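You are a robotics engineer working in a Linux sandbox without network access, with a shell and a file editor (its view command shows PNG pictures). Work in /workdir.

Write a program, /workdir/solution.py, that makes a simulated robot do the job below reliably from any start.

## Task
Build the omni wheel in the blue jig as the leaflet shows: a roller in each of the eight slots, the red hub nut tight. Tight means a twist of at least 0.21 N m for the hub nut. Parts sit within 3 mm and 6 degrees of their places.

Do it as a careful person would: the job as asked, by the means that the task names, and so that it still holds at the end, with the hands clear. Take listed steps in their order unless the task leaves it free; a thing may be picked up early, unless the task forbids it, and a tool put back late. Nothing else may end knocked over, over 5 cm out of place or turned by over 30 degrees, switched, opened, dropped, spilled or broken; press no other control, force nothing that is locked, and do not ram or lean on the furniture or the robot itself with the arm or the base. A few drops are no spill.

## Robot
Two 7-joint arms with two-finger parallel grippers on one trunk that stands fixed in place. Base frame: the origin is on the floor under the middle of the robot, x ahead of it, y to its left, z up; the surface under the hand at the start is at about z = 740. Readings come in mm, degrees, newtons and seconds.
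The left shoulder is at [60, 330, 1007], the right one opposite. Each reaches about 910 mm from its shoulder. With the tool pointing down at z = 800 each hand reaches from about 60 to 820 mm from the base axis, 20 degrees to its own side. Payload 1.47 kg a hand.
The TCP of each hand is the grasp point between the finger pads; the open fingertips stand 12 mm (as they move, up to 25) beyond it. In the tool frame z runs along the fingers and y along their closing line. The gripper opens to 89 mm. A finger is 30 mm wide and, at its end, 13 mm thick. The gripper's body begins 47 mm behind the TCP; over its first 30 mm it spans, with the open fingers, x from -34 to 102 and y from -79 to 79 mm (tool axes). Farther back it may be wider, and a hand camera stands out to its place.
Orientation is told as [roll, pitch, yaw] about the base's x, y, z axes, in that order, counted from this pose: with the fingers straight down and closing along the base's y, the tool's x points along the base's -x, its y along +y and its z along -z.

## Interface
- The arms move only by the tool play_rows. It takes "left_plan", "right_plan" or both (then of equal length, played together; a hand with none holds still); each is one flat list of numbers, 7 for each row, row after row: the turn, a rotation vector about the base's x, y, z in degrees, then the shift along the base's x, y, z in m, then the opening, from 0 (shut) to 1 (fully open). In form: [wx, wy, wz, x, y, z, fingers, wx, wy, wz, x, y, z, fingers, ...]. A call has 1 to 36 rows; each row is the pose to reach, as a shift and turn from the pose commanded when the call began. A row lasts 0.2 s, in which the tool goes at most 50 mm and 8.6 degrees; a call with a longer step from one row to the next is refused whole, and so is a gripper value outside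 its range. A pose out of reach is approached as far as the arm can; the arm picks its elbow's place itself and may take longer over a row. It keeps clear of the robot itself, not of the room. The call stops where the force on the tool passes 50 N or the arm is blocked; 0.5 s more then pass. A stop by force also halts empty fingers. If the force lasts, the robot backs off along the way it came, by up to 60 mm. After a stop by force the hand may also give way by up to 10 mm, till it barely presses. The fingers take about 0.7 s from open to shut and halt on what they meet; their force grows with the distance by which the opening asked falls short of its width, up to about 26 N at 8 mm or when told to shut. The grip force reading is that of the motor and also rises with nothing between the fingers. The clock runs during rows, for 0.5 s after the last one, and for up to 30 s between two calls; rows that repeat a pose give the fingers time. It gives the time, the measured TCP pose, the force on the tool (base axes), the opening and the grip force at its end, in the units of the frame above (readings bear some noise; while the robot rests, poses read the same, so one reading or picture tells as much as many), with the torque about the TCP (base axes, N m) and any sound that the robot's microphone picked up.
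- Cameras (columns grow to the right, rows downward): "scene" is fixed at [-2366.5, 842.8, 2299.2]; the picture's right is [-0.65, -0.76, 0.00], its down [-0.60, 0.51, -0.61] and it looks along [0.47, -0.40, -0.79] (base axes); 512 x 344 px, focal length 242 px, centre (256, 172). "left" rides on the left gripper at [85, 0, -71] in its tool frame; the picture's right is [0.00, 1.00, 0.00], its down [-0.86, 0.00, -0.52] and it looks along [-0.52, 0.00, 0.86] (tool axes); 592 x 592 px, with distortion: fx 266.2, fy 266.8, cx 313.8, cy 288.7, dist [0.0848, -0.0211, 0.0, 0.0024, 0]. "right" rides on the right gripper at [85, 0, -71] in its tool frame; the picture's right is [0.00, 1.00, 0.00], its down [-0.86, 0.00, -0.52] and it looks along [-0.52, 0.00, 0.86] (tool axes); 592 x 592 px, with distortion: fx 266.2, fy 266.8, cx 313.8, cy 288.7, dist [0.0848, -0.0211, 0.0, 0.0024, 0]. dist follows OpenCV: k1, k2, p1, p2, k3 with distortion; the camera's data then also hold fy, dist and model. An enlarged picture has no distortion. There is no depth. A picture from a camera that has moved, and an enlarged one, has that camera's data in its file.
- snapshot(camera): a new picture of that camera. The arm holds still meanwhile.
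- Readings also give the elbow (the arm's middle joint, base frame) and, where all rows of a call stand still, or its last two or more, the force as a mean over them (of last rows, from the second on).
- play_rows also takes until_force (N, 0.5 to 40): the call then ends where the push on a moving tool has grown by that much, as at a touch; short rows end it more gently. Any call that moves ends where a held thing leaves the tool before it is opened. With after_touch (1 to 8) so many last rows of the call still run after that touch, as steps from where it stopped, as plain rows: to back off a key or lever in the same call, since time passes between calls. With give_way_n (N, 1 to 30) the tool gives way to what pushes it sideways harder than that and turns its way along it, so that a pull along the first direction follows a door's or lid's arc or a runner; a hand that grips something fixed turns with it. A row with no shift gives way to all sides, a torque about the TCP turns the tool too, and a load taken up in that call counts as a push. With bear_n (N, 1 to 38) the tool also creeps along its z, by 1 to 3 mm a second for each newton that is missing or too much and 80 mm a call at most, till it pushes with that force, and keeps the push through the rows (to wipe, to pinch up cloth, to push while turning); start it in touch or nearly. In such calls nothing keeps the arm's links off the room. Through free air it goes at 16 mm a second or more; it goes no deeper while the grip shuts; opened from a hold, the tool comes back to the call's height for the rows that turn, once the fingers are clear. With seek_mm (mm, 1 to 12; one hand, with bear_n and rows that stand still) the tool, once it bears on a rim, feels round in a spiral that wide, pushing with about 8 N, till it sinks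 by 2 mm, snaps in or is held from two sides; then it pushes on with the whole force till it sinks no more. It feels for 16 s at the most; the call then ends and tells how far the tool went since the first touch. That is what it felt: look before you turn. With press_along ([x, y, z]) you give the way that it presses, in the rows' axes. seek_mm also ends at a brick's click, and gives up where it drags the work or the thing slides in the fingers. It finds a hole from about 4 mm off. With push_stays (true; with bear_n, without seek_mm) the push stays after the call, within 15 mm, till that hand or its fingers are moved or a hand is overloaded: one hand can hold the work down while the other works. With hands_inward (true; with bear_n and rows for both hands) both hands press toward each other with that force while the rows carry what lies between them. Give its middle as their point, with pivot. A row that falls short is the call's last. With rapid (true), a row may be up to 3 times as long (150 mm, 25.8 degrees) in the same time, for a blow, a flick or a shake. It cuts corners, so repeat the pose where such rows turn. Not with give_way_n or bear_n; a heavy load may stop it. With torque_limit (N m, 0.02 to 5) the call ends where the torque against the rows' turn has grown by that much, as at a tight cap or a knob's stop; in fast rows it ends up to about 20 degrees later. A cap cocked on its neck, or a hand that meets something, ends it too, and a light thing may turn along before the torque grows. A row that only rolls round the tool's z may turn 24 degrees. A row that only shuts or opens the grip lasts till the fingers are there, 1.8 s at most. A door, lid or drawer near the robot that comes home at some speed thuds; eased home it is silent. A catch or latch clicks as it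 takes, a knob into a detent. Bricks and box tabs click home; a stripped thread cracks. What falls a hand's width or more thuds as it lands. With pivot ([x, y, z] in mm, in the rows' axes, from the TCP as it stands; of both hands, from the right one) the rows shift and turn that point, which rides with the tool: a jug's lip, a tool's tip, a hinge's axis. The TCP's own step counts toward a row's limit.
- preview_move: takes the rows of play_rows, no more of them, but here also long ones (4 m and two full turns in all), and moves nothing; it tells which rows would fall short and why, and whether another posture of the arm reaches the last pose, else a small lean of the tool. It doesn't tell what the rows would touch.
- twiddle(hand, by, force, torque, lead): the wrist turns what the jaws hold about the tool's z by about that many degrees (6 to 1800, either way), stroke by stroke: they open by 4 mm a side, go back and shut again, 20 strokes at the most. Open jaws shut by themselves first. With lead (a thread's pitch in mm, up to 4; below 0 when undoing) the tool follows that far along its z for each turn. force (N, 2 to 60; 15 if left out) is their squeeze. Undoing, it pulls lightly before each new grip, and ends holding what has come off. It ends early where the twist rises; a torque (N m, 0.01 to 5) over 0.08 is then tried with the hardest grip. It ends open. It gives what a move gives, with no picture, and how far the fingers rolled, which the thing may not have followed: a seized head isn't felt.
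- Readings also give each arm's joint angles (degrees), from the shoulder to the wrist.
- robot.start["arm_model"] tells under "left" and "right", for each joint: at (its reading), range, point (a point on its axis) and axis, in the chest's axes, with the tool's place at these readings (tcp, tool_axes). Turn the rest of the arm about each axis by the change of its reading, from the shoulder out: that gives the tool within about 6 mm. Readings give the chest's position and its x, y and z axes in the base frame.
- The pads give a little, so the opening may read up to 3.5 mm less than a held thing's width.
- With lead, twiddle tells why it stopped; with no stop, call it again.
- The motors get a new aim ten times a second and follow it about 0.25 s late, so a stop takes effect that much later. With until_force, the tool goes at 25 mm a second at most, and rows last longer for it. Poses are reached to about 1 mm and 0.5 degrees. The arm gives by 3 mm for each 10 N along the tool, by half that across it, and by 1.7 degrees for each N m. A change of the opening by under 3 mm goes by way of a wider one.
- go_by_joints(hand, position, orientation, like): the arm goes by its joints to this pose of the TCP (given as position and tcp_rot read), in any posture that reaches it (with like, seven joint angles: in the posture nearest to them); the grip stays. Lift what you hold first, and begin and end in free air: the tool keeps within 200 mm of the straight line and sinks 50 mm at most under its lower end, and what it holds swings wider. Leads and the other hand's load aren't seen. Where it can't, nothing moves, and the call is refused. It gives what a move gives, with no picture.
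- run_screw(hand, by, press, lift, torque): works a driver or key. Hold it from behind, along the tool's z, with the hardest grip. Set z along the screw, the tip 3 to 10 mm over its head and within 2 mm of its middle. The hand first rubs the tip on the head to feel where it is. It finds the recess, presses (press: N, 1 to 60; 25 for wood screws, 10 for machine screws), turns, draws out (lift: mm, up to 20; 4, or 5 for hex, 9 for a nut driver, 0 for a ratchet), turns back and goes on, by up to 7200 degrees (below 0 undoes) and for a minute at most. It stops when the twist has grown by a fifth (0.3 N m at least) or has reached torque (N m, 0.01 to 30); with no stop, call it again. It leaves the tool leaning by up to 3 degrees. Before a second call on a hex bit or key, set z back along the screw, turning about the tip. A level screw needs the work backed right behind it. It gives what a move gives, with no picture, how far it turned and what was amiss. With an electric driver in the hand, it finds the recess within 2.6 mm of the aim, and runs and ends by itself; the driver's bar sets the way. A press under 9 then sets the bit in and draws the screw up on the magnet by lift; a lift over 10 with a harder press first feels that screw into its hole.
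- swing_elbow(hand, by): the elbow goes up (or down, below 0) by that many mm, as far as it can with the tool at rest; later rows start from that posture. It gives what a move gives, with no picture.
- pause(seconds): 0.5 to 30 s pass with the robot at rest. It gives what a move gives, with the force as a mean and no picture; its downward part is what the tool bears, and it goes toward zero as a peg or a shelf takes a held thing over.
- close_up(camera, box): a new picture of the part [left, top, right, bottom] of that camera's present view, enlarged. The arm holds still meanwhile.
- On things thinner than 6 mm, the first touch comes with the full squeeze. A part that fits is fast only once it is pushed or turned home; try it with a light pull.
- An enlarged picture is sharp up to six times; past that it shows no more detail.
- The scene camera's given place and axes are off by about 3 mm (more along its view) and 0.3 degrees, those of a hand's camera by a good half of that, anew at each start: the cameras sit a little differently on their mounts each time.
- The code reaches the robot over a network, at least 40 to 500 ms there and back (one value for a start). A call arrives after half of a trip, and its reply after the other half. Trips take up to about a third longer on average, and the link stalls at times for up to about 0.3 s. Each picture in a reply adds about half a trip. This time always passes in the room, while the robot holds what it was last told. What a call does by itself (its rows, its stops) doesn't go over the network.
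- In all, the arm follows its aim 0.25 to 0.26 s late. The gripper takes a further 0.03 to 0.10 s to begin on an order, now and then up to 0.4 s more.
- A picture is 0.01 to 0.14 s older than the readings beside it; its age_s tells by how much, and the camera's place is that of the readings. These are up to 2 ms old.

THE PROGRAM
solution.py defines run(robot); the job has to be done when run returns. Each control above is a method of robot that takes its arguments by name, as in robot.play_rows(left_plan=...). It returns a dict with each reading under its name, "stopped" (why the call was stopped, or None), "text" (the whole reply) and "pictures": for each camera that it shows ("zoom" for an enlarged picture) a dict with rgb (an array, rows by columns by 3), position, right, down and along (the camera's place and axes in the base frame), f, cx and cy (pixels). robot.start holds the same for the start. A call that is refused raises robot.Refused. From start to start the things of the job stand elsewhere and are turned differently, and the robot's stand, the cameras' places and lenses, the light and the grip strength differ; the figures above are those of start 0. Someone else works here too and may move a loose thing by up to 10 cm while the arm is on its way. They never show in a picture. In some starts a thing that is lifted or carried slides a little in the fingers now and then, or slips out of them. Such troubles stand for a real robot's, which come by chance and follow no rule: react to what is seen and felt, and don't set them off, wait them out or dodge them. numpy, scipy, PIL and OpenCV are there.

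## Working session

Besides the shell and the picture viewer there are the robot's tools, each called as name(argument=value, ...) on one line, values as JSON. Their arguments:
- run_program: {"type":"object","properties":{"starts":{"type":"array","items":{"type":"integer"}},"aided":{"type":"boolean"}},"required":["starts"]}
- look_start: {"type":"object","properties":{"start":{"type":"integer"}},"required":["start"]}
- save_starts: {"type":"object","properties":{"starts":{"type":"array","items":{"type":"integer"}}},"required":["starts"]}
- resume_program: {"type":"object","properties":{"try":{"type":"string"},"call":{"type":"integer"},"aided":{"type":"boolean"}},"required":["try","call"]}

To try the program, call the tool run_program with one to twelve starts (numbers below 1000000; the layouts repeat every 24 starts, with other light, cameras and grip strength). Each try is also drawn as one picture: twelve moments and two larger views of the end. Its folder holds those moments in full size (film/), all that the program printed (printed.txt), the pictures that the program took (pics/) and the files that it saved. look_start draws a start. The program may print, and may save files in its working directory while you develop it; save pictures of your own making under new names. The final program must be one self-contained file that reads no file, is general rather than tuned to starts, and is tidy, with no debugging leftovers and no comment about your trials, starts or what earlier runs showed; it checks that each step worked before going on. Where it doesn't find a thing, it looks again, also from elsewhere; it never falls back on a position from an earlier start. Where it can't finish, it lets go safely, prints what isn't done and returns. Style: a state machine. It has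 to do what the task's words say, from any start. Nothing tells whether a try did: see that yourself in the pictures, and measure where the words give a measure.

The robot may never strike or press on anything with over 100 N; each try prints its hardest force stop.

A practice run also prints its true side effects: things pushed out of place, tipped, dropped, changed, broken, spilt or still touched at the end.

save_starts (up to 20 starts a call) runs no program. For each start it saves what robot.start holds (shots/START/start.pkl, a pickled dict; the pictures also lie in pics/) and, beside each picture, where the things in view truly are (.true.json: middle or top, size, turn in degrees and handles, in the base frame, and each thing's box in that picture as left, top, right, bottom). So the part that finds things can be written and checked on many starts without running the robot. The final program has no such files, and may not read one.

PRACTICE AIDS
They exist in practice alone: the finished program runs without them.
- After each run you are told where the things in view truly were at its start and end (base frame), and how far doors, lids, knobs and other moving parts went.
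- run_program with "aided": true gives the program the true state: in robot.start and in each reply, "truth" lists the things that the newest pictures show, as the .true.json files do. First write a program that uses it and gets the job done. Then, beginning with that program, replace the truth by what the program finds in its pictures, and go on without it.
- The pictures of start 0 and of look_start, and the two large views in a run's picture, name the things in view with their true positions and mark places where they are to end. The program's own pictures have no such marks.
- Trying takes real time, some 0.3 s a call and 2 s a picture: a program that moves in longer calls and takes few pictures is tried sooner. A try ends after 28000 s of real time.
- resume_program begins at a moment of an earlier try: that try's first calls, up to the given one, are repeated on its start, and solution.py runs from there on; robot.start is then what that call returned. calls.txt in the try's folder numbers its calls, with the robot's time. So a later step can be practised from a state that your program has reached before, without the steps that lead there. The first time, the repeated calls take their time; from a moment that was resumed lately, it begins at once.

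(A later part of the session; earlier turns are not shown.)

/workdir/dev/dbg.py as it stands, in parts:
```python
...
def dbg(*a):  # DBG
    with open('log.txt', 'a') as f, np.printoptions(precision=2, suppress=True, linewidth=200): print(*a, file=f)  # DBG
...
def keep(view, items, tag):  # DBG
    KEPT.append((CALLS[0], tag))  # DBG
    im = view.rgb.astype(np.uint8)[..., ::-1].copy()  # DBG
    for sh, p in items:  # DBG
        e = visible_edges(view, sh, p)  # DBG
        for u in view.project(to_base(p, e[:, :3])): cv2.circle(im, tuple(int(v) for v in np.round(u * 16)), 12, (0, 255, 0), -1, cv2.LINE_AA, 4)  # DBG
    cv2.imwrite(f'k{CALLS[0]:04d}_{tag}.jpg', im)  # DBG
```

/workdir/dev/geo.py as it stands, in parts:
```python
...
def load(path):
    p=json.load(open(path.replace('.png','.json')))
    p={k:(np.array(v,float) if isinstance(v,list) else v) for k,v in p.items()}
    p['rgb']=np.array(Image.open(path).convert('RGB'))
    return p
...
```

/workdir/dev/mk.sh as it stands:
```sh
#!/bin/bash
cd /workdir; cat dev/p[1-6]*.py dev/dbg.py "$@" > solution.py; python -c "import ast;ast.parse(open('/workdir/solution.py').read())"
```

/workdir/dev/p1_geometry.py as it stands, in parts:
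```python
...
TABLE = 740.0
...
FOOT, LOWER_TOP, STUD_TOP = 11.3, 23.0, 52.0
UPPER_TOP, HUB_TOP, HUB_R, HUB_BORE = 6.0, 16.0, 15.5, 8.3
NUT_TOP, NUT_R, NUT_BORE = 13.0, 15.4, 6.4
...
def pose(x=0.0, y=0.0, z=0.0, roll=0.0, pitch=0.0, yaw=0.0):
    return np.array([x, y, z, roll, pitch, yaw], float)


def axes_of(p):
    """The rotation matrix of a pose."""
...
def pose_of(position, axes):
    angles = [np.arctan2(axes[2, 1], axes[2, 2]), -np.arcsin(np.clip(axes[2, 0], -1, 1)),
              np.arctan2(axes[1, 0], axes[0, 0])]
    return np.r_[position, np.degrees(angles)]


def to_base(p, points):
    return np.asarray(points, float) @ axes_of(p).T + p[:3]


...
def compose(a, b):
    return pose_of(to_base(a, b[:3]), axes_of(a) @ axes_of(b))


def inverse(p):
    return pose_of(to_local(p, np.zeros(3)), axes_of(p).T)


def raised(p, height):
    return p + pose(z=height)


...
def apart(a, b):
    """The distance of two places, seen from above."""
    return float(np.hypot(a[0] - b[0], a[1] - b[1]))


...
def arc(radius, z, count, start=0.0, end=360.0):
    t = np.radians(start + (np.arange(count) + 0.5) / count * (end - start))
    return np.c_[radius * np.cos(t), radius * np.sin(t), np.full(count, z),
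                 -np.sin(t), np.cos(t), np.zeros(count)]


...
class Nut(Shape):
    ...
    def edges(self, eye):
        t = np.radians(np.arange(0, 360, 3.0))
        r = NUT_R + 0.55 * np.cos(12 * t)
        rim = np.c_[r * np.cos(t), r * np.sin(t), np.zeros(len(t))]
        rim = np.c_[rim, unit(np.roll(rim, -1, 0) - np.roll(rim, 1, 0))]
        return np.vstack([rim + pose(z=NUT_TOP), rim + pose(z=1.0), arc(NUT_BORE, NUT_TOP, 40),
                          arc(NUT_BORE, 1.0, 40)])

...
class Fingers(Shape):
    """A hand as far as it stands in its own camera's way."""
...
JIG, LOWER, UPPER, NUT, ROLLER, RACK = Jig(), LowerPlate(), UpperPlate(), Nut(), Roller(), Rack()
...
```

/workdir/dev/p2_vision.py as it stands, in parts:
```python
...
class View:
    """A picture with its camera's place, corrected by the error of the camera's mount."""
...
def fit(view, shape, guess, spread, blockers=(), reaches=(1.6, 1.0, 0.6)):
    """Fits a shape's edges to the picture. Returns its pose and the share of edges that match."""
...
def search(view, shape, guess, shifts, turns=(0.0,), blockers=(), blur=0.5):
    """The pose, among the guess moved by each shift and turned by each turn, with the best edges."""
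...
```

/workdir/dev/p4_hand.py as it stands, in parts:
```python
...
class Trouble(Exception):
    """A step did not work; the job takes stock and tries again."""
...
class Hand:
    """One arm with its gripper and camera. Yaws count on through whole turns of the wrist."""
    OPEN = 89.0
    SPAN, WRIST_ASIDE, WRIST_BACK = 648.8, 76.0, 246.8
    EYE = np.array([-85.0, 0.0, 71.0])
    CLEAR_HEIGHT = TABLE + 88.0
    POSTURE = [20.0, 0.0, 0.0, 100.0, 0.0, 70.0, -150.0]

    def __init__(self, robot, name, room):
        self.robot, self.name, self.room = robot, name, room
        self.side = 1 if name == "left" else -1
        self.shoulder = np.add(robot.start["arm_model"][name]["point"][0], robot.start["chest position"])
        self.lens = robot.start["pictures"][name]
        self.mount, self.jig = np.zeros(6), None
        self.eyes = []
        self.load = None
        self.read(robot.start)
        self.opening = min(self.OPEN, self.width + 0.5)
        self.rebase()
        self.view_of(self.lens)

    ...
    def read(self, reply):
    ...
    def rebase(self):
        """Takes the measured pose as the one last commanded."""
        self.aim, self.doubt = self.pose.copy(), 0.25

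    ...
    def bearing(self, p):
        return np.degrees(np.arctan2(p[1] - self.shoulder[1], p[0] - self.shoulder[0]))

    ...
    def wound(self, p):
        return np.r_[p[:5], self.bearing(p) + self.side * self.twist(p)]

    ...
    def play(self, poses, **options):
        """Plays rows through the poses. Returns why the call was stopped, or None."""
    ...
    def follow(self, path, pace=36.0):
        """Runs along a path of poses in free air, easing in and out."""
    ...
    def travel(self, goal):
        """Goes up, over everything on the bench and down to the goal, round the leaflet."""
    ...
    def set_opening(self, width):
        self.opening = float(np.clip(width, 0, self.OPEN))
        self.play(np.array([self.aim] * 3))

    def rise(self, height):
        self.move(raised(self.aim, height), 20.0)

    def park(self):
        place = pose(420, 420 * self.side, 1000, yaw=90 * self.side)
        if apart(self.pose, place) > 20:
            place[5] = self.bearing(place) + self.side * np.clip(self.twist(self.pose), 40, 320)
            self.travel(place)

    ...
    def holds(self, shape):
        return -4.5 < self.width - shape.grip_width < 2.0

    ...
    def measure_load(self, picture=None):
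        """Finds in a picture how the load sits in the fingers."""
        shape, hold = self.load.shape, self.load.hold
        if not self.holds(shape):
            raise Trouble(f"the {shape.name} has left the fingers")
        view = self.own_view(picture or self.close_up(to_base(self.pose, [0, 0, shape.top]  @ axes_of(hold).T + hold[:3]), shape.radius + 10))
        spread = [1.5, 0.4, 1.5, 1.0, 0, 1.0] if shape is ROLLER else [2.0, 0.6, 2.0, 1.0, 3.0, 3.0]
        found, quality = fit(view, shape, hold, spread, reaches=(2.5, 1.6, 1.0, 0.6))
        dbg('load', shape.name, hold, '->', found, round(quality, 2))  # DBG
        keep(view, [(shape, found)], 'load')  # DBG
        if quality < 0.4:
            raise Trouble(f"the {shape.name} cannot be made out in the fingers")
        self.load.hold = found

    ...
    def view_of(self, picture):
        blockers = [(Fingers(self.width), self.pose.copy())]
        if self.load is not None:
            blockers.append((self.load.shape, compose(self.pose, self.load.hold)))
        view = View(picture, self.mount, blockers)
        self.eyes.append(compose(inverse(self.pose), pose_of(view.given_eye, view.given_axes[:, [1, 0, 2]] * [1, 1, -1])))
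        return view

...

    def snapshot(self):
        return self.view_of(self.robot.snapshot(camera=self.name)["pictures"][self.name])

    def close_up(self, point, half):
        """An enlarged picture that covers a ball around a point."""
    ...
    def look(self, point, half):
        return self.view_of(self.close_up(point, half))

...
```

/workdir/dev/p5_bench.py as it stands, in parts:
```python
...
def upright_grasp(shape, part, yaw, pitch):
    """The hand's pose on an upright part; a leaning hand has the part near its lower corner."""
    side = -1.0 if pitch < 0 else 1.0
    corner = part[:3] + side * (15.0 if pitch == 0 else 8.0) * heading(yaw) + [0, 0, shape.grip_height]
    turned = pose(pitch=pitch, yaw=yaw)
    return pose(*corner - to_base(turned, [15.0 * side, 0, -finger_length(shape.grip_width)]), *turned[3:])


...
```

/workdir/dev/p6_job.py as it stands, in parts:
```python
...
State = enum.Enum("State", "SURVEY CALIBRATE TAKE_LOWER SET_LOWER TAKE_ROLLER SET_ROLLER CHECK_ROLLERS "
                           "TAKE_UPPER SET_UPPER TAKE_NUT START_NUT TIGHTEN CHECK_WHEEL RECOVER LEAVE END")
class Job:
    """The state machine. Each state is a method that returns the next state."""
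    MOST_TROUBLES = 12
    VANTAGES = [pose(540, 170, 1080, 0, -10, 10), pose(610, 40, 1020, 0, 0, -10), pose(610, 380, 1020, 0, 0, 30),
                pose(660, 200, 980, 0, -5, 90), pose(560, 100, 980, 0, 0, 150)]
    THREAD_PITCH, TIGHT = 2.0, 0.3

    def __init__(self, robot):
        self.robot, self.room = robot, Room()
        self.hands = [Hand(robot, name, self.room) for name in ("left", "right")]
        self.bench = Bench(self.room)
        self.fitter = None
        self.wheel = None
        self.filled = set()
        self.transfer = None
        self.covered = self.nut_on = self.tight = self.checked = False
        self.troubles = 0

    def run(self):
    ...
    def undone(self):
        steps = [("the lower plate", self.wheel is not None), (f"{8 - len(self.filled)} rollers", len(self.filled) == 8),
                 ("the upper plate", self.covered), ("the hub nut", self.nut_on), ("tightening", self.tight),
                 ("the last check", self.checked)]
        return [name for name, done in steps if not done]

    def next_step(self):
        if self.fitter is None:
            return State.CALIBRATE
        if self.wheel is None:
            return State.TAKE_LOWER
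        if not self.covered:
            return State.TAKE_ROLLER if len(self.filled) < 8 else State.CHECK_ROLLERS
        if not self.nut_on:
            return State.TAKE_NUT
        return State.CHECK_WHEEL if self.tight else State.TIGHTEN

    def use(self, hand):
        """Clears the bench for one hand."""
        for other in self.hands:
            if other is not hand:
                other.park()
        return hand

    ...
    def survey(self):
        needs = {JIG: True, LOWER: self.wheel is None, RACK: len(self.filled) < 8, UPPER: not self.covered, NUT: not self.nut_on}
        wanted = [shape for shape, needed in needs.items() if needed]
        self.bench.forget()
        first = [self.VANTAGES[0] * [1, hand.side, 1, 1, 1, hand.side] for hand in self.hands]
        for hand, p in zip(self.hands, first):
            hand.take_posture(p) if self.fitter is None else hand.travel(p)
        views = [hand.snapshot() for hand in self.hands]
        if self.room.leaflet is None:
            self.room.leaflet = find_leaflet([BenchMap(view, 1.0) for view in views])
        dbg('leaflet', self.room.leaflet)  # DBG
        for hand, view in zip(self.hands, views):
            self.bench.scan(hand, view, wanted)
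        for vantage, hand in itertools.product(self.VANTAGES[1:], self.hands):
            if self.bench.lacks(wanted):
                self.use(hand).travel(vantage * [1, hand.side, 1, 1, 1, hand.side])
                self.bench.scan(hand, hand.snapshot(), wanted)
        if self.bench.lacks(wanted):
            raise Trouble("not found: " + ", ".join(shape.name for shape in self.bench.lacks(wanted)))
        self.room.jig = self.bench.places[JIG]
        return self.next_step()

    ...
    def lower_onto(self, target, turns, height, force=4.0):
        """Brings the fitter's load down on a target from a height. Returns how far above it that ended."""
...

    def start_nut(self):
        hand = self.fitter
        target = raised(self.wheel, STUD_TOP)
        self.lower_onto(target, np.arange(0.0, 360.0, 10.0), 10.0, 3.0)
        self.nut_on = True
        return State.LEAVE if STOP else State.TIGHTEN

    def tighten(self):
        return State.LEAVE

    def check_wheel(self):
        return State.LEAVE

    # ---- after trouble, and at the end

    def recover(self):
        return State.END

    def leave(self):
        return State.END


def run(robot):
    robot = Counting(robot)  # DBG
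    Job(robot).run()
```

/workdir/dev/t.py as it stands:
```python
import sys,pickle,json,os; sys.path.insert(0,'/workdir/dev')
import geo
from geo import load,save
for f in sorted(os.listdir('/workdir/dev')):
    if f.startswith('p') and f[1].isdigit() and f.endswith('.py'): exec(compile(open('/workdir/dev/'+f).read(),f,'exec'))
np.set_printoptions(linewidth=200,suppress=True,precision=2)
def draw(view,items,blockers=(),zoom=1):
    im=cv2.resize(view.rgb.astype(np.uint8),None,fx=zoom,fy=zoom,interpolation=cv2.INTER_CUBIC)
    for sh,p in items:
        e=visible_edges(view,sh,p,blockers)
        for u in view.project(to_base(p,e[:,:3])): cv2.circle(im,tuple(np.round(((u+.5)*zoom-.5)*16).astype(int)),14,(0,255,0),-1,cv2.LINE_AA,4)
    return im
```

View /tmp/m.png

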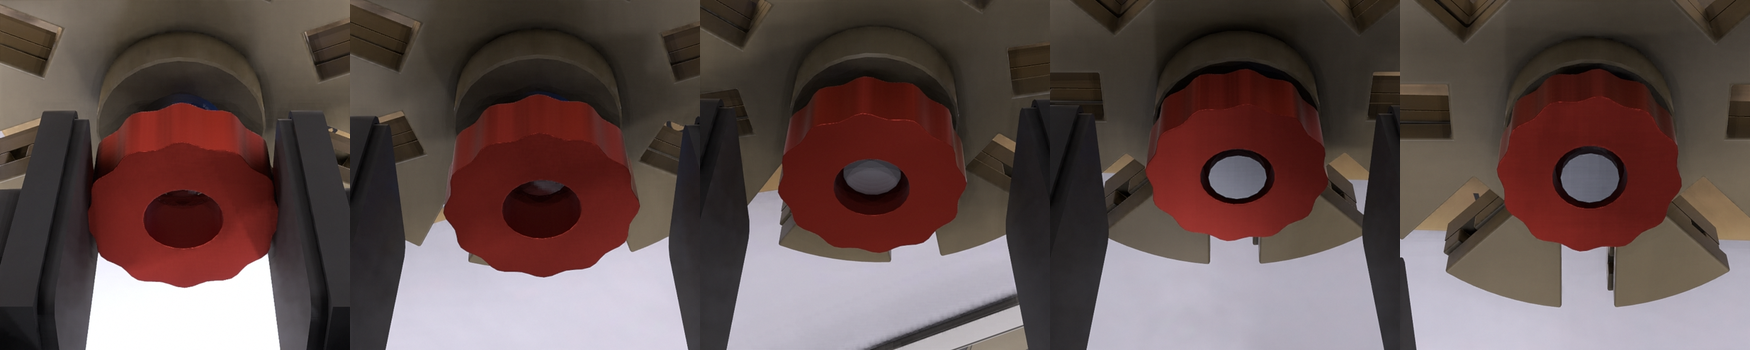

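```bash
cd /workdir; cat > /tmp/e.py <<'E'
exec(open('/workdir/dev/t.py').read())
for s in range(0,24,2):
    st=pickle.load(open(f'shots/{s}/start.pkl','rb')); o=[]
    for h in ('left','right'):
        p=pose(*st[h+'_position'],*st[h+'_tcp_rot']); v=View(st['pictures'][h])
        o.append(compose(inverse(p), pose_of(v.given_eye, v.given_axes[:, [1, 0, 2]] * [1, 1, -1])))
    print(s,*o,st['pictures']['left']['f'],st['chest position'],st['left_position'][2])
E
python /tmp/e.py
```

```text
0 [-84.6    0.9   70.1    0.04 -31.12  -0.07] [-85.8    0.6   71.5    0.03 -31.15  -0.05] 266.2 [-0.1, -0.0, 1007.1] 1025.7
2 [-84.4   -0.2   70.2   -0.06 -31.13   0.03] [-84.48   0.75  71.65  -0.07 -31.09   0.09] 266.2 [0.1, 0.0, 1007.0] 1034.5
4 [-85.3   -0.5   69.5   -0.04 -31.21   0.01] [-84.9    0.45  71.4   -0.05 -31.25   0.09] 266.2 [-0.0, 0.0, 1007.0] 1019.7
6 [-84.5   -0.2   70.     0.04 -31.16  -0.07] [-84.3    0.5   71.5    0.03 -31.13  -0.07] 266.2 [0.0, 0.0, 1006.9] 1051.5
8 [-85.1    0.4   70.2   -0.06 -31.21   0.01] [-85.9    0.2   71.7   -0.07 -31.23   0.02] 266.2 [-0.1, -0.2, 1007.2] 1020.7
10 [-85.5   -0.4   70.2    0.01 -31.16  -0.03] [-84.5   -0.75  71.3    0.01 -31.16   0.06] 266.2 [0.0, 0.1, 1006.9] 986.9
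12 [-85.8   -0.4   69.9    0.1  -31.18  -0.15] [-84.3   -0.7   71.5    0.11 -31.18  -0.13] 266.2 [-0.3, 0.1, 1007.0] 1053.0
14 [-84.4    0.5   70.2   -0.05 -31.23   0.07] [-85.6    0.9   71.6   -0.06 -31.23   0.07] 266.2 [-0.0, 0.0, 1007.0] 1096.8
16 [-84.8    0.9   69.5    0.02 -31.17  -0.09] [-85.9    0.2   71.6   -0.01 -31.14  -0.06] 266.2 [0.1, -0.0, 1007.0] 1037.0
18 [-84.4    0.05  69.9    0.16 -31.13  -0.03] [-85.2    1.2   71.5    0.17 -31.15  -0.13] 266.2 [0.0, 0.0, 1007.0] 1097.1
20 [-85.6    0.25  70.    -0.02 -31.17   0.  ] [-85.9   -0.35  71.6   -0.05 -31.24   0.02] 266.2 [-0.2, -0.1, 1006.9] 1090.0
22 [-84.7    0.7   69.8    0.01 -31.13  -0.17] [-85.7    0.25  71.5   -0.   -31.15  -0.05] 266.2 [0.1, 0.0, 1006.9] 1006.7
```

```bash
cd /workdir; python - <<'E'
s=open('dev/p4_hand.py').read()
s=s.replace("    EYE = np.array([-85.0, 0.0, 71.0])\n","    EYE = np.array([-85.0, 0.0, 71.0])\n    EYE_AXES = (axes_of(pose(pitch=-31.17)) * [1, 1, -1])[:, [1, 0, 2]]\n")
s=s.replace("        self.eyes = []\n","        self.offsets = []\n")
a=s.index("        view = View(picture, self.mount, blockers)"); b=s.index("    def snapshot(self)")
s=s[:a]+'''        self.offsets.append(picture["position"] - to_base(self.pose, self.EYE))
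        return View({**picture, "position": picture["position"] - np.median(self.offsets, axis=0)}, self.mount, blockers)

    def own_view(self, picture):
        """A picture as seen in the hand's own frame."""
        place = dict(zip(("right", "down", "along"), self.EYE_AXES.T), position=self.EYE)
        return View({**picture, **place}, self.mount, [(Fingers(self.width), pose())])

'''+s[b:]
s=s.replace("view = self.own_view(picture or self.close_up(to_base(self.pose, [0, 0, shape.top]  @ axes_of(hold).T + hold[:3]), shape.radius + 10))",
 "view = self.own_view(picture or self.close_up(to_base(self.pose, to_base(hold, [0, 0, shape.top])), shape.radius + 10))")
s=s.replace("[2.0, 0.6, 2.0, 1.0, 3.0, 3.0]","[2.0, 0.6, 2.0, 0.15, 2.0, 3.0]")
open('dev/p4_hand.py','w').write(s)
s=open('dev/p1_geometry.py').read()
s=s.replace("rim + pose(z=1.0), arc(NUT_BORE, NUT_TOP, 40),\n                          arc(NUT_BORE, 1.0, 40)])","rim[::3] + pose(z=2.0), arc(NUT_BORE, NUT_TOP, 40)])")
open('dev/p1_geometry.py','w').write(s)

s=open('dev/p6_job.py').read()
a=s.index("    def start_nut(self):"); b=s.index("def run(robot):")
s=s[:a]+'''    def start_nut(self):
        hand = self.fitter
        target = raised(self.wheel, STUD_TOP - 2.3)
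        for _ in range(3):
            if self.lower_onto(target, np.arange(0.0, 360.0, 10.0), 12.0, 3.0) < 1.4:
                break
        else:
            raise Trouble("the hub nut does not go onto the stud")
        self.nut = compose(hand.pose, hand.load.hold)
        self.turn_nut(360.0)
        return State.TIGHTEN

    def turn_nut(self, angle):
        """Turns the nut down. Returns whether it met the twist that counts as tight."""
        hand = self.fitter
        hand.load = None
        hand.read(self.robot.twiddle(hand=hand.name, by=angle, lead=self.THREAD_PITCH, torque=self.TWIST))
        hand.rebase()
        dbg('twiddle', hand.pose, hand.reply['text'].split('\\n')[-4:])  # DBG
        hand.opening = NUT.grip_width + 16
        return "torque" in (hand.reply["stopped"] or "")

    def measure_nut(self):
        """Finds the nut on the stud. Returns the gap between it and the hub."""
        hand = self.fitter
        view = hand.look(raised(self.nut, NUT_TOP), 30.0)
        seated = self.wheel[2] + LOWER_TOP + HUB_TOP
        shifts = np.array([[x, y, z] for x in (-1, 0, 1) for y in (-1, 0, 1) for z in np.arange(-1.0, 15.0, 0.7)])
        guess = search(view, NUT, pose(*self.wheel[:2], seated), shifts, np.arange(0.0, 30.0, 5.0))
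        found, quality = fit(view, NUT, guess, [0.6, 0.6, 2.0, 1.0, 1.0, 5.0])
        dbg('nut', found, round(quality, 2), 'gap', round(found[2] - seated, 2))  # DBG
        keep(view, [(NUT, found)], 'nut')  # DBG
        if quality < 0.4:
            self.nut = None
            raise Trouble("the hub nut is not seen on the stud")
        self.nut = found
        return found[2] - seated

    def reach_for_nut(self):
        """Puts the open fingers round the nut, with the wrist in the middle of its turn."""
        hand = self.use(self.fitter)
        hand.opening = NUT.grip_width + 16
        yaw = hand.bearing(self.nut) + 180 * hand.side
        if apart(hand.pose, self.nut) > 10:
            hand.travel(raised(upright_grasp(NUT, self.nut, yaw, 0.0), 20.0))
        gap = self.measure_nut()
        grasp = hand.wound(upright_grasp(NUT, self.nut, self.nut[5] + 30 * round((yaw - self.nut[5]) / 30), 0.0))
        hand.follow(np.array([hand.aim, np.r_[grasp[:2], max(grasp[2], hand.aim[2]), grasp[3:]], grasp]))
        return gap

    def tighten(self):
        gaps = []
        for _ in range(9):
            gaps.append(self.reach_for_nut())
            if len(gaps) > 2 and gaps[-3] - gaps[-1] < 1.0 and gaps[-1] > 2.0:
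                raise Trouble("the hub nut does not go down its thread")
            if self.turn_nut(720.0):
                return State.CHECK_WHEEL
        raise Trouble("the hub nut does not get tight")

    def check_wheel(self):
        """The nut must lie on the hub and stand a test twist."""
        hand = self.fitter
        gap = self.reach_for_nut()
        if gap > 2.0:
            raise Trouble("the hub nut binds before it reaches the hub")
        hand.set_opening(0.0)
        start, rest = hand.pose[5], hand.reply[hand.name + "_torque"][2]
        hand.play(np.linspace(hand.aim, hand.aim - pose(yaw=20.0), 31)[1:], torque_limit=self.TEST_TWIST)
        twist = hand.reply[hand.name + "_torque"][2]
        dbg('test', hand.pose[5] - start, rest, twist)  # DBG
        self.tight = bool(hand.reply["stopped"])
        hand.set_opening(NUT.grip_width + 16)
        if not self.tight:
            return State.TIGHTEN
        hand.rise(60.0)
        hand.close_up(raised(self.wheel, LOWER_TOP), 62.0)
        self.checked = True
        return State.LEAVE

    # ---- after trouble, and at the end

    def recover(self):
        for hand in self.hands:
            hand.read(self.robot.pause(seconds=0.5))
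            hand.rebase()
            if hand.load is not None and hand.holds(hand.load.shape):
                dbg('STILL HOLDING')  # DBG
                return State.END
            hand.load = None
            hand.rise(max(0.0, TABLE + 130 - hand.pose[2]))
            hand.set_opening(60.0)
            hand.snapshot()
        return State.SURVEY

    def leave(self):
        for hand in self.hands:
            hand.park()
        return State.END


'''+s[b:]
s=s.replace("THREAD_PITCH, TIGHT = 2.0, 0.3","THREAD_PITCH, TWIST, TEST_TWIST = 2.0, 0.32, 0.26")
s=s.replace("self.covered = self.nut_on = self.tight = self.checked = False","self.nut = None\n        self.covered = self.tight = self.checked = False")
s=s.replace('("the hub nut", self.nut_on)','("the hub nut", self.nut is not None)').replace("if not self.nut_on:","if self.nut is None:").replace("NUT: not self.nut_on","NUT: self.nut is None")
s=s.replace("MOST_TROUBLES = 12","MOST_TROUBLES = 4")
open('dev/p6_job.py','w').write(s)
E
dev/mk.sh
```

```text
(no output)
```

run_program(starts=[1,2,3,4,5,6])

```text
start 1: the program ran to its end; ended at 444 s after 210 calls; force stops 0; side effects: ow nut is still touched; picture: runs/014_start1/film.png
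truly, at the start (base frame, mm): lower spoke plate middle [592.0, 6.0, 766.0], turned -51.0 degrees; upper spoke plate middle [632.0, 226.0, 748.0], turned 103.0 degrees; wheel roller middle [586.0, -275.0, 761.0], turned -17.0 degrees; wheel roller middle [573.0, -317.0, 761.0], turned -17.0 degrees; wheel roller middle [560.0, -359.0, 761.0], turned -17.0 degrees; wheel roller middle [547.0, -401.0, 761.0], turned -17.0 degrees; wheel roller middle [709.0, -280.0, 761.0], turned -11.0 degrees; wheel roller middle [700.0, -323.0, 761.0], turned -11.0 degrees; wheel roller middle [692.0, -366.0, 761.0], turned -11.0 degrees; wheel roller middle [683.0, -409.0, 761.0], turned -11.0 degrees; hub nut middle [740.0, 43.0, 746.0], turned 1.0 degrees; roller rack middle [566.0, -338.0, 751.0], turned -107.0 degrees; roller rack middle [696.0, -345.0, 751.0], turned -101.0 degrees
truly, at the end (base frame, mm): lower spoke plate middle [680.0, -100.0, 789.0], turned 90.0 degrees; upper spoke plate middle [680.0, -101.0, 794.0], turned 135.0 degrees; wheel roller middle [679.0, -58.0, 783.0], turned 0.0 degrees; wheel roller middle [650.0, -130.0, 783.0], turned -45.0 degrees; wheel roller middle [709.0, -130.0, 783.0], turned 46.0 degrees; wheel roller middle [637.0, -100.0, 783.0], turned -90.0 degrees; wheel roller middle [680.0, -143.0, 783.0], turned 0.0 degrees; wheel roller middle [709.0, -70.0, 783.0], turned -45.0 degrees; wheel roller middle [649.0, -71.0, 783.0], turned 45.0 degrees; wheel roller middle [722.0, -100.0, 783.0], turned -90.0 degrees; hub nut middle [736.0, 43.0, 834.0], turned 14.0 degrees; leaflet middle [877.0, -119.0, 873.0], turned -89.0 degrees; orange ball middle [918.0, 218.0, 765.0], turned 164.0 degrees; ball dish middle [918.0, 218.0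, 749.0], turned -100.0 degrees; roller rack middle [567.0, -338.0, 751.0], turned -108.0 degrees; roller rack middle [695.0, -345.0, 751.0], turned -101.0 degrees
TAKE_NUT: the left arm did not get through: it fell short
TAKE_NUT: the left arm did not get through: it fell short
Not done: the hub nut, tightening, the last check

start 2: the program ran to its end; ended at 78 s after 39 calls; force stops 0; side effects: ow lower is still touched; picture: runs/014_start2/film.png
truly, at the start (base frame, mm): lower spoke plate middle [569.0, 221.0, 766.0], turned 165.0 degrees; upper spoke plate middle [551.0, 35.0, 748.0], turned -123.0 degrees; wheel roller middle [570.0, -146.0, 761.0], turned 9.0 degrees; wheel roller middle [577.0, -189.0, 761.0], turned 9.0 degrees; wheel roller middle [584.0, -232.0, 761.0], turned 9.0 degrees; wheel roller middle [592.0, -276.0, 761.0], turned 9.0 degrees; wheel roller middle [713.0, -113.0, 761.0], turned 14.0 degrees; wheel roller middle [723.0, -156.0, 761.0], turned 14.0 degrees; wheel roller middle [734.0, -198.0, 761.0], turned 14.0 degrees; wheel roller middle [745.0, -241.0, 761.0], turned 14.0 degrees; hub nut middle [742.0, 308.0, 746.0], turned 101.0 degrees; roller rack middle [581.0, -211.0, 751.0], turned -81.0 degrees; roller rack middle [729.0, -177.0, 751.0], turned -76.0 degrees
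truly, at the end (base frame, mm): lower spoke plate middle [568.0, 222.0, 781.0], turned 165.0 degrees; upper spoke plate middle [551.0, 35.0, 748.0], turned -123.0 degrees; wheel roller middle [570.0, -146.0, 761.0], turned 9.0 degrees; wheel roller middle [577.0, -189.0, 761.0], turned 9.0 degrees; wheel roller middle [584.0, -232.0, 761.0], turned 9.0 degrees; wheel roller middle [592.0, -276.0, 761.0], turned 9.0 degrees; wheel roller middle [713.0, -113.0, 761.0], turned 14.0 degrees; wheel roller middle [723.0, -156.0, 761.0], turned 14.0 degrees; wheel roller middle [734.0, -198.0, 761.0], turned 14.0 degrees; wheel roller middle [745.0, -241.0, 761.0], turned 14.0 degrees; hub nut middle [742.0, 308.0, 746.0], turned 101.0 degrees; orange ball middle [805.0, 214.0, 765.0], turned 163.0 degrees; ball dish middle [805.0, 214.0, 749.0], turned -102.0 degrees; roller rack middle [581.0, -211.0, 751.0], turned -81.0 degrees; roller rack middle [729.0, -177.0, 751.0], turned -76.0 degrees
TAKE_LOWER: there is no room to set down the lower plate
Not done: the lower plate, 8 rollers, the upper plate, the hub nut, tightening, the last check

start 3: the program ran to its end; ended at 619 s after 218 calls; force stops 0; side effects: none; picture: runs/014_start3/film.png
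truly, at the start (base frame, mm): lower spoke plate middle [638.0, -67.0, 766.0], turned 85.0 degrees; upper spoke plate middle [802.0, -72.0, 748.0], turned -116.0 degrees; wheel roller middle [606.0, -271.0, 761.0], turned -16.0 degrees; wheel roller middle [594.0, -314.0, 761.0], turned -16.0 degrees; wheel roller middle [582.0, -356.0, 761.0], turned -16.0 degrees; wheel roller middle [569.0, -398.0, 761.0], turned -16.0 degrees; wheel roller middle [747.0, -355.0, 761.0], turned 3.0 degrees; wheel roller middle [749.0, -399.0, 761.0], turned 3.0 degrees; wheel roller middle [751.0, -443.0, 761.0], turned 3.0 degrees; wheel roller middle [753.0, -487.0, 761.0], turned 3.0 degrees; roller rack middle [588.0, -335.0, 751.0], turned -106.0 degrees; roller rack middle [750.0, -421.0, 751.0], turned -87.0 degrees
truly, at the end (base frame, mm): lower spoke plate middle [680.0, -150.0, 789.0], turned -92.0 degrees; upper spoke plate middle [680.0, -150.0, 794.0], turned -92.0 degrees; wheel roller middle [678.0, -192.0, 783.0], turned -2.0 degrees; wheel roller middle [682.0, -109.0, 783.0], turned -2.0 degrees; wheel roller middle [649.0, -179.0, 783.0], turned -47.0 degrees; wheel roller middle [711.0, -122.0, 783.0], turned -47.0 degrees; wheel roller middle [708.0, -181.0, 783.0], turned 43.0 degrees; wheel roller middle [652.0, -120.0, 783.0], turned 43.0 degrees; wheel roller middle [722.0, -152.0, 783.0], turned -92.0 degrees; wheel roller middle [638.0, -150.0, 783.0], turned 88.0 degrees; hub nut middle [680.0, -150.0, 808.0], turned -23.0 degrees; roller rack middle [588.0, -335.0, 751.0], turned -106.0 degrees; roller rack middle [750.0, -421.0, 751.0], turned -87.0 degrees
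The wheel is built and its nut is tight.

start 4: the program ran to its end; ended at 84 s after 38 calls; force stops 0; side effects: ow lower is still touched; picture: runs/014_start4/film.png
truly, at the start (base frame, mm): lower spoke plate middle [552.0, -59.0, 766.0], turned 93.0 degrees; upper spoke plate middle [617.0, 130.0, 748.0], turned 41.0 degrees; wheel roller middle [651.0, -170.0, 761.0], turned 0.0 degrees; wheel roller middle [651.0, -214.0, 761.0], turned 0.0 degrees; wheel roller middle [650.0, -258.0, 761.0], turned 0.0 degrees; wheel roller middle [650.0, -302.0, 761.0], turned 0.0 degrees; wheel roller middle [744.0, -98.0, 761.0], turned -4.0 degrees; wheel roller middle [741.0, -142.0, 761.0], turned -4.0 degrees; wheel roller middle [738.0, -186.0, 761.0], turned -4.0 degrees; wheel roller middle [735.0, -230.0, 761.0], turned -4.0 degrees; roller rack middle [650.0, -237.0, 751.0], turned -90.0 degrees
truly, at the end (base frame, mm): lower spoke plate middle [682.0, -1.0, 800.0], turned -1.0 degrees; upper spoke plate middle [617.0, 130.0, 748.0], turned 41.0 degrees; wheel roller middle [651.0, -170.0, 761.0], turned 0.0 degrees; wheel roller middle [651.0, -214.0, 761.0], turned 0.0 degrees; wheel roller middle [650.0, -258.0, 761.0], turned 0.0 degrees; wheel roller middle [650.0, -302.0, 761.0], turned 0.0 degrees; wheel roller middle [744.0, -98.0, 761.0], turned -4.0 degrees; wheel roller middle [741.0, -142.0, 761.0], turned -4.0 degrees; wheel roller middle [738.0, -186.0, 761.0], turned -4.0 degrees; wheel roller middle [735.0, -230.0, 761.0], turned -4.0 degrees; hub nut middle [706.0, 431.0, 746.0], turned -114.0 degrees; roller rack middle [740.0, -165.0, 751.0], turned -94.0 degrees; roller rack middle [650.0, -237.0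, 751.0], turned -90.0 degrees; leaflet middle [954.0, -42.0, 873.0], turned -72.0 degrees; orange ball middle [773.0, 338.0, 765.0], turned 168.0 degrees; ball dish middle [773.0, 338.0, 749.0], turned -96.0 degrees
SET_LOWER: the lower plate cannot be made out in the fingers
Not done: the lower plate, 8 rollers, the upper plate, the hub nut, tightening, the last check

start 5: the program ran to its end; ended at 324 s after 192 calls; force stops 0; side effects: ow roller0 on the floor; picture: runs/014_start5/film.png
truly, at the start (base frame, mm): lower spoke plate middle [579.0, 19.0, 766.0], turned 142.0 degrees; upper spoke plate middle [618.0, 206.0, 748.0], turned 14.0 degrees; wheel roller middle [533.0, -133.0, 761.0], turned -2.0 degrees; wheel roller middle [532.0, -177.0, 761.0], turned -2.0 degrees; wheel roller middle [531.0, -221.0, 761.0], turned -2.0 degrees; wheel roller middle [529.0, -265.0, 761.0], turned -2.0 degrees; wheel roller middle [721.0, -238.0, 761.0], turned -29.0 degrees; wheel roller middle [700.0, -277.0, 761.0], turned -29.0 degrees; wheel roller middle [679.0, -316.0, 761.0], turned -29.0 degrees; wheel roller middle [658.0, -354.0, 761.0], turned -29.0 degrees; hub nut middle [613.0, 327.0, 746.0], turned 61.0 degrees; roller rack middle [531.0, -200.0, 751.0], turned -92.0 degrees; roller rack middle [689.0, -297.0, 751.0], turned -119.0 degrees
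truly, at the end (base frame, mm): lower spoke plate middle [680.0, -50.0, 789.0], turned -91.0 degrees; upper spoke plate middle [618.0, 206.0, 748.0], turned 14.0 degrees; wheel roller middle [679.0, -93.0, 783.0], turned -1.0 degrees; wheel roller middle [681.0, -8.0, 783.0], turned -1.0 degrees; wheel roller middle [651.0, -20.0, 783.0], turned 45.0 degrees; wheel roller middle [650.0, -80.0, 783.0], turned -46.0 degrees; wheel roller middle [638.0, -50.0, 783.0], turned -91.0 degrees; wheel roller middle [709.0, -80.0, 783.0], turned 44.0 degrees; wheel roller middle [710.0, -21.0, 783.0], turned -46.0 degrees; hub nut middle [613.0, 327.0, 746.0], turned 61.0 degrees; roller rack middle [531.0, -199.0, 751.0], turned -92.0 degrees; roller rack middle [689.0, -296.0, 751.0], turned -119.0 degrees
SET_ROLLER: the right arm did not get through: stopped in row 10 (right hand): the held thing left the tool; the commanded pose is now the measured one
TAKE_ROLLER: no roller is left in the racks
TAKE_ROLLER: no roller is left in the racks
TAKE_ROLLER: no roller is left in the racks
Not done: 1 rollers, the upper plate, the hub nut, tightening, the last check

start 6: the program ran to its end; ended at 388 s after 234 calls; force stops 0; side effects: none; picture: runs/014_start6/film.png
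truly, at the start (base frame, mm): lower spoke plate middle [604.0, -56.0, 766.0], turned 177.0 degrees; upper spoke plate middle [651.0, 181.0, 748.0], turned -162.0 degrees; wheel roller middle [642.0, -243.0, 761.0], turned -4.0 degrees; wheel roller middle [639.0, -287.0, 761.0], turned -4.0 degrees; wheel roller middle [636.0, -330.0, 761.0], turned -4.0 degrees; wheel roller middle [633.0, -374.0, 761.0], turned -4.0 degrees; wheel roller middle [727.0, -149.0, 761.0], turned 24.0 degrees; wheel roller middle [745.0, -189.0, 761.0], turned 24.0 degrees; wheel roller middle [763.0, -229.0, 761.0], turned 24.0 degrees; wheel roller middle [781.0, -269.0, 761.0], turned 24.0 degrees; hub nut middle [804.0, 24.0, 746.0], turned 49.0 degrees; roller rack middle [638.0, -309.0, 751.0], turned -94.0 degrees; orange ball middle [714.0, 339.0, 765.0], turned -160.0 degrees
truly, at the end (base frame, mm): lower spoke plate middle [680.0, -50.0, 789.0], turned 0.0 degrees; upper spoke plate middle [680.0, -50.0, 794.0], turned 180.0 degrees; wheel roller middle [681.0, -8.0, 783.0], turned 0.0 degrees; wheel roller middle [651.0, -80.0, 783.0], turned -45.0 degrees; wheel roller middle [638.0, -50.0, 783.0], turned -90.0 degrees; wheel roller middle [711.0, -20.0, 783.0], turned -45.0 degrees; wheel roller middle [710.0, -80.0, 783.0], turned 45.0 degrees; wheel roller middle [651.0, -20.0, 783.0], turned 45.0 degrees; wheel roller middle [680.0, -92.0, 783.0], turned 0.0 degrees; wheel roller middle [722.0, -51.0, 783.0], turned 90.0 degrees; hub nut middle [804.0, 24.0, 746.0], turned 49.0 degrees; roller rack middle [638.0, -309.0, 751.0], turned -94.0 degrees; orange ball middle [714.0, 339.0, 765.0], turned -160.0 degrees; ball dish middle [714.0, 339.0, 749.0], turned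 -65.0 degrees
TAKE_NUT: the hub nut is out of reach
TAKE_NUT: the hub nut is out of reach
TAKE_NUT: the hub nut is out of reach
TAKE_NUT: the hub nut is out of reach
Not done: the hub nut, tightening, the last check
```

```bash
cd /workdir; grep -E 'TROUBLE|twiddle|^nut|^test|stopped' runs/014_start1/log.txt | cut -c1-330
```

```text
  #40 93.9 r [ 680.6  -99.5  810.8    0.2    0.1 -158.9] err [ 0.4  0.2 12.2  0.1  0.1  0.3] F [ 0.   0.4 -0.4] T [-0.03, 0.02, -0.03] w 16.1 {'until_force': 4.0} ["stopped in row 6 (right hand): the force on the tool changed by as much as was asked; the commanded pose now lies on the row's line, as far along as the tool got"]
  #45 103.2 r [ 679.9  -99.2  810.9    0.2    0.1 -113.9] err [ 1.   0.4 14.2 -0.2 -0.   0.1] F [ 0.8 -1.   0.3] T [0.0, -0.03, 0.0] w 16.1 {'until_force': 4.0} ["stopped in row 6 (right hand): the force on the tool changed by as much as was asked; the commanded pose now lies on the row's line, as far along as the tool got"]
  #50 113.5 r [ 680.6  -99.4  810.9    0.2    0.1 -158.8] err [ 0.4 -0.6  3.2  0.1 -0.   0. ] F [0.2 0.8 1. ] T [0.02, -0.03, 0.01] w 16.1 {'until_force': 4.0} ["stopped in row 11 (right hand): the force on the tool changed by as much as was asked; the commanded pose now lies on the row's line, as far along as the tool got"]
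  #168 352.0 l [554.7 130.  770.5  -0.    0.2 157.4] err [ 0.3 -0.6  3.   0.  -0.  -0. ] F [ 0.1 -0.3  0.9] T [0.01, -0.05, -0.02] w 32.2 {'until_force': 3.0} ["stopped in row 8 (left hand): the force on the tool changed by as much as was asked; the commanded pose now lies on the row's line, as far along as the tool got"]
TROUBLE the left arm did not get through: it fell short
TROUBLE the left arm did not get through: it fell short
```

```bash
cd /workdir; cat > dev/lg.sh <<'E'
#!/bin/bash
# lg.sh RUN PATTERN BEFORE AFTER
grep -m${5:-1} -B${3:-10} -A${4:-2} -E "$2" /workdir/runs/$1/log.txt | sed 's/  */ /g; s/np.float64//g; s/ T \[[^]]*\]//; s/; the commanded pose.*//' | cut -c1-230
E
chmod +x dev/lg.sh; echo 5; dev/lg.sh 014_start5 TROUBLE 12 3; grep -E '^load' runs/014_start5/log.txt| sed 's/  */ /g'; echo 4; dev/lg.sh 014_start4 TROUBLE 10 1; echo 1;  dev/lg.sh 014_start1 TROUBLE 5 1 2; echo 3; grep -E 'twiddle|^nut|^test' runs/014_start3/log.txt | sed 's/  */ /g' | cut -c1-250; dev/lg.sh 014_start3 '^test' 2 3
```

```text
5
 #41 78.4 r [ 680.1 -50.3 869.8 0.3 0.1 -171.4] err [ 0.7 -0.7 -0.9 0. 0. 0. ] F [0.1 0.2 0.1] w 31.9 
wheel right [680.48 -50.93 763.19 0.01 0.1 135.04] 0.91
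STATE TAKE_ROLLER 42
transfer right [ 533.2 -132.06 761. 0. -0. -91.69] 7 [ 0. 0. -28.95 0. 0. 0. ] (0.0, (0.0), (0.0)) (180.0, (0.0), (0.0))
 #43 82.5 r [ 533.2 -132.1 832. 0. 0. -91.7] err [-0.6 1.1 0.6 -0.2 -0.2 0.1] F [-0.8 -0.7 -0.1] w 19.2 
roller [ 533.2 -132.06 761. 0. -0. -91.69] [ 533.7 -133.83 761.24 0.18 -0. -91.85] 0.96
 #45 84.7 r [ 533.7 -133.8 804.2 0. 0. -91.9] err [ 0.2 -0.8 -0.4 -0.1 0.3 0.3] F [-0.5 -0.4 -0.4] w 19.2 
 #46 86.2 r [ 533.7 -133.8 790.2 0. -0. -91.9] err [-0.2 -1. 0.7 0. 0.4 -0.2] F [-0.6 0. 0.1] w 19.2 {'until_force': 5.0} 
 #47 87.6 r [ 533.6 -134.2 790.5 0. 0.2 -91.9] err [-0.1 -0.4 0.4 -0.1 -0.3 -0.2] F [-0.2 0.4 -0.7] w 10.0 
 #48 89.4 r [ 533.6 -134.3 808.6 -0. 0.1 -92. ] err [ 0. 1.1 -0.2 -0.1 -0.2 -0.1] F [0.5 0.2 0.3] w 10.0 
STATE SET_ROLLER 48
 #49 91.9 r [680.4 -9.7 839.8 0. 0. -90. ] err [-0.9 -1.9 19.6 -0.6 -0.6 -0.1] F [-0.4 1.1 -0.9] w 0.0 ['stopped in row 10 (right hand): the held thing left the tool
TROUBLE the right arm did not get through: stopped in row 10 (right hand): the held thing left the tool
STATE RECOVER 49
 #51 94.5 l [420.6 421.2 998.8 -0.3 -0.1 334.1] err [0. 0. 0. 0. 0. 0.] F [ 0.9 0. -0.5] w 88.8 ['heard: thud, thud']
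 #52 96.1 l [420.6 421.2 998.8 -0.3 -0.1 334.1] err [0. 0. 0. 0. 0. 0.] F [0.8 0.4 0.1] w 59.8 
load lower plate [ -0.12 0.07 -51.41 0.02 -0.14 -53.53] -> [ 0.24 -0.04 -51.23 0.02 -0.08 -53.49] 0.86
load roller [ -0.78 -0. -29.11 0. 0. 0. ] -> [ -0.42 -0.05 -28.21 -0.16 0. 0.15] 0.98
load roller [ -1.13 -0. -28.96 0. -0. -0. ] -> [ -1.66 0.06 -28.95 0.6 0. -0.01] 0.98
load roller [ 0.96 0. -28.75 0. 0. 0. ] -> [ 0.95 -0.08 -29.16 -0.18 0. 0.56] 0.97
load roller [ -0.11 -0. -28.81 0. 0. -0. ] -> [ 0.26 0.02 -28.8 0.1 0. -0.04] 0.95
load roller [ 0.61 -0. -28.52 -0. 0. 0. ] -> [ 0.48 -0.03 -28.71 -0.09 0. 0.21] 0.99
load roller [ 0.59 0. -29.01 0. -0. 0. ] -> [ 0.56 -0.06 -29.34 -0.02 0. 0.4 ] 0.96
load roller [ 7.22 0. -30.32 0. 0. 0. ] -> [ 7.44 -0.19 -30.44 -0.63 0. 0.55] 0.93
4
STATE TAKE_LOWER 29
 #30 68.1 l [549.7 -57.3 833.3 0. 0. 260. ] err [0.1 0.4 0.1 0. 0.1 0.1] F [ 0.6 0.5 -0.6] w 31.6 
pick lower plate [549.66 -57.34 740. -0. -0. 3.03] [553.06 -58.49 740.32 -0. -0. 2.81] 0.89
 #32 71.2 l [553.1 -58.5 805.6 0. 0. 260. ] err [-0.2 0.3 -0.2 0. 0.1 0.1] F [ 0.1 0.5 -0.9] w 31.6 
 #33 73.0 l [553.1 -58.5 791.6 0. 0. 260. ] err [-0.1 -0.2 -0.1 0. 0.1 0.1] F [ 0.3 0.3 -0.5] w 31.6 {'until_force': 5.0} 
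 #34 74.8 l [553. -58.6 791.6 0. 0. 260. ] err [ 0.1 0.1 -0.1 0.2 -0.4 0.1] F [0.1 0.3 0.5] w 15.6 
 #35 76.7 l [553.1 -58.5 806.5 0.1 -0.1 260.1] err [-0.7 -0.3 -0. 0. -0.3 0. ] F [-0.5 0.1 -0.6] w 15.6 
STATE SET_LOWER 35
 #36 81.3 l [681.4 -0.2 834.2 -0. 0.1 167.3] err [ 1. -1.2 3.1 0. 0.3 -0.3] F [-0.7 0.3 3. ] w 11.6 
load lower plate [ -0.13 0.02 -51.18 -0.1 0.02 102.71] -> [ -0.22 -0.25 -51.01 -0.11 -0.05 102.21] 0.15
TROUBLE the lower plate cannot be made out in the fingers
STATE RECOVER 37
1
upper [ 680.03 -100.82 786.81 -0.15 0.08 -180.15] [ 680.16 -100.91 786.17 0. -0. -179.89] 0.88
STATE TAKE_NUT 184
 #185 392.9 r [ 420. -420. 1000. 0. 0. -199.8] err [ 0.2 0.1 -0.2 0. -0.1 -0.1] F [-0.2 -0.8 0.4] w 39.6 
 #186 397.2 l [583.4 227.9 925.6 0. -6.1 99.9] err [ 1.4 0.3 -0.9 -0.1 -0. -0. ] F [0.2 0. 0.8] w 47.9 
 #187 400.6 l [741.8 43.1 812.3 0. -12. 10. ] err [-7.8 6.3 40.8 -0.2 0.3 3.8] F [-0.4 -0.6 0.2] w 47.9 ['left hand out of reach, approached as far as the arm can: row 13 (row 13: joint 1 at its end (1 is at the shoulder); short b
TROUBLE the left arm did not get through: it fell short
STATE RECOVER 187
--
 #205 435.0 l [738.7 43.2 791.2 0. -18. 10. ] err [-0. -0.5 0.4 0.1 -0.3 -0.2] F [-0.1 -1. 0.2] w 47.4 
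 #206 437.2 l [738.7 43.2 771. 0. -18. 10. ] err [-0.5 0. -0.5 0.1 -0.2 0.3] F [-0.3 -0.1 0.4] w 47.4 {'until_force': 5.0} 
 #207 439.0 l [738.5 43.2 770.8 0. -18.1 10.1] err [-0.4 -0.2 -0.2 0.1 -0.1 0.1] F [0.5 0.3 0.3] w 30.9 
 #208 440.9 l [738.4 43.1 785.7 0.1 -18.1 10.1] err [-0.1 0.1 0.1 0. -0.1 0.1] F [ 1. -0.4 -0.3] w 30.9 
 #209 442.9 l [638.1 60. 858.1 0.1 -18.2 122.2] err [ 95.4 -17. 0.4 -0.1 0.1 -98.7] F [0.3 0.1 0.9] w 30.9 ['left hand out of reach, approached as far as the arm can: row 5 (row 5: joint 1 at its end (1 is at the shoulder); short 
TROUBLE the left arm did not get through: it fell short
STATE RECOVER 209
3
twiddle [ 679.3 -150.4 839.7 0.1 0.9 -164.2] ['chest position: [-0.1, 0.0, 1007.0]', 'chest axes: [[1.0, 0.0, 0.0], [0.0, 1.0, 0.0], [0.0, 0.0, 1.0]]', 'fingers rolled: 360.0', 'strokes: 4']
nut [ 680.01 -149.93 810.57 0.07 0.43 26.72] 0.91 gap 8.97
twiddle [ 679.8 -150.7 836. 0. -0.5 -333.1] ['chest position: [-0.1, 0.0, 1007.0]', 'chest axes: [[1.0, 0.0, 0.0], [0.0, 1.0, 0.0], [0.0, 0.0, 1.0]]', 'fingers rolled: 720.0', 'strokes: 5']
nut [ 679.7 -150.7 807.18 0.06 -0.47 27.08] 0.93 gap 5.58
twiddle [ 679.7 -149.7 832.8 0.3 0.4 -333.3] ['chest position: [-0.1, 0.0, 1007.0]', 'chest axes: [[1.0, 0.0, 0.0], [0.0, 1.0, 0.0], [0.0, 0.0, 1.0]]', 'fingers rolled: 720.0', 'strokes: 5']
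nut [ 679.35 -150.77 803.99 0.07 -0.03 -1.77] 0.91 gap 2.39
twiddle [ 679.5 -150.3 829.5 0.2 -0.2 -174.4] ['chest axes: [[1.0, 0.0, 0.0], [0.0, 1.0, 0.0], [0.0, 0.0, 1.0]]', 'fingers rolled: 401.0', 'strokes: 5', 'stopped: the twist at the wrist rose to the torque asked for']
nut [ 680.45 -149.92 802.35 -0.02 0.05 10.93] 0.92 gap 0.75
test -4.5 -0.01 0.07
 #213 607.9 r [ 680.6 -150. 830.3 0.1 -0.1 -169.1] err [-0.1 0. 0.1 0.1 -0.1 -0. ] F [-0.3 0. 0.6] w 31.1 
 #214 610.7 r [ 680.5 -150. 830.4 0.2 -0.2 -189.1] err [-0. -0.1 0. -0.2 0.1 15.5] F [-0.1 0.4 0.7] w 31.1 {'torque_limit': 0.26} ['stopped in row 9 (right hand): the torque grew by the amount asked
test -4.5 -0.01 0.07
 #215 612.4 r [ 680.5 -150.1 830.4 0. -0.1 -173.6] err [0. 0. 0. 0. 0. 0.] F [ 0.1 0.6 -0.7] w 47.2 
 #216 614.7 r [ 680.5 -150.1 890.4 0. -0.1 -173.6] err [-0.1 -0.5 -0.3 0. 0. 0. ] F [ 0. 0.9 -0.9] w 47.2 
STATE LEAVE 217
```

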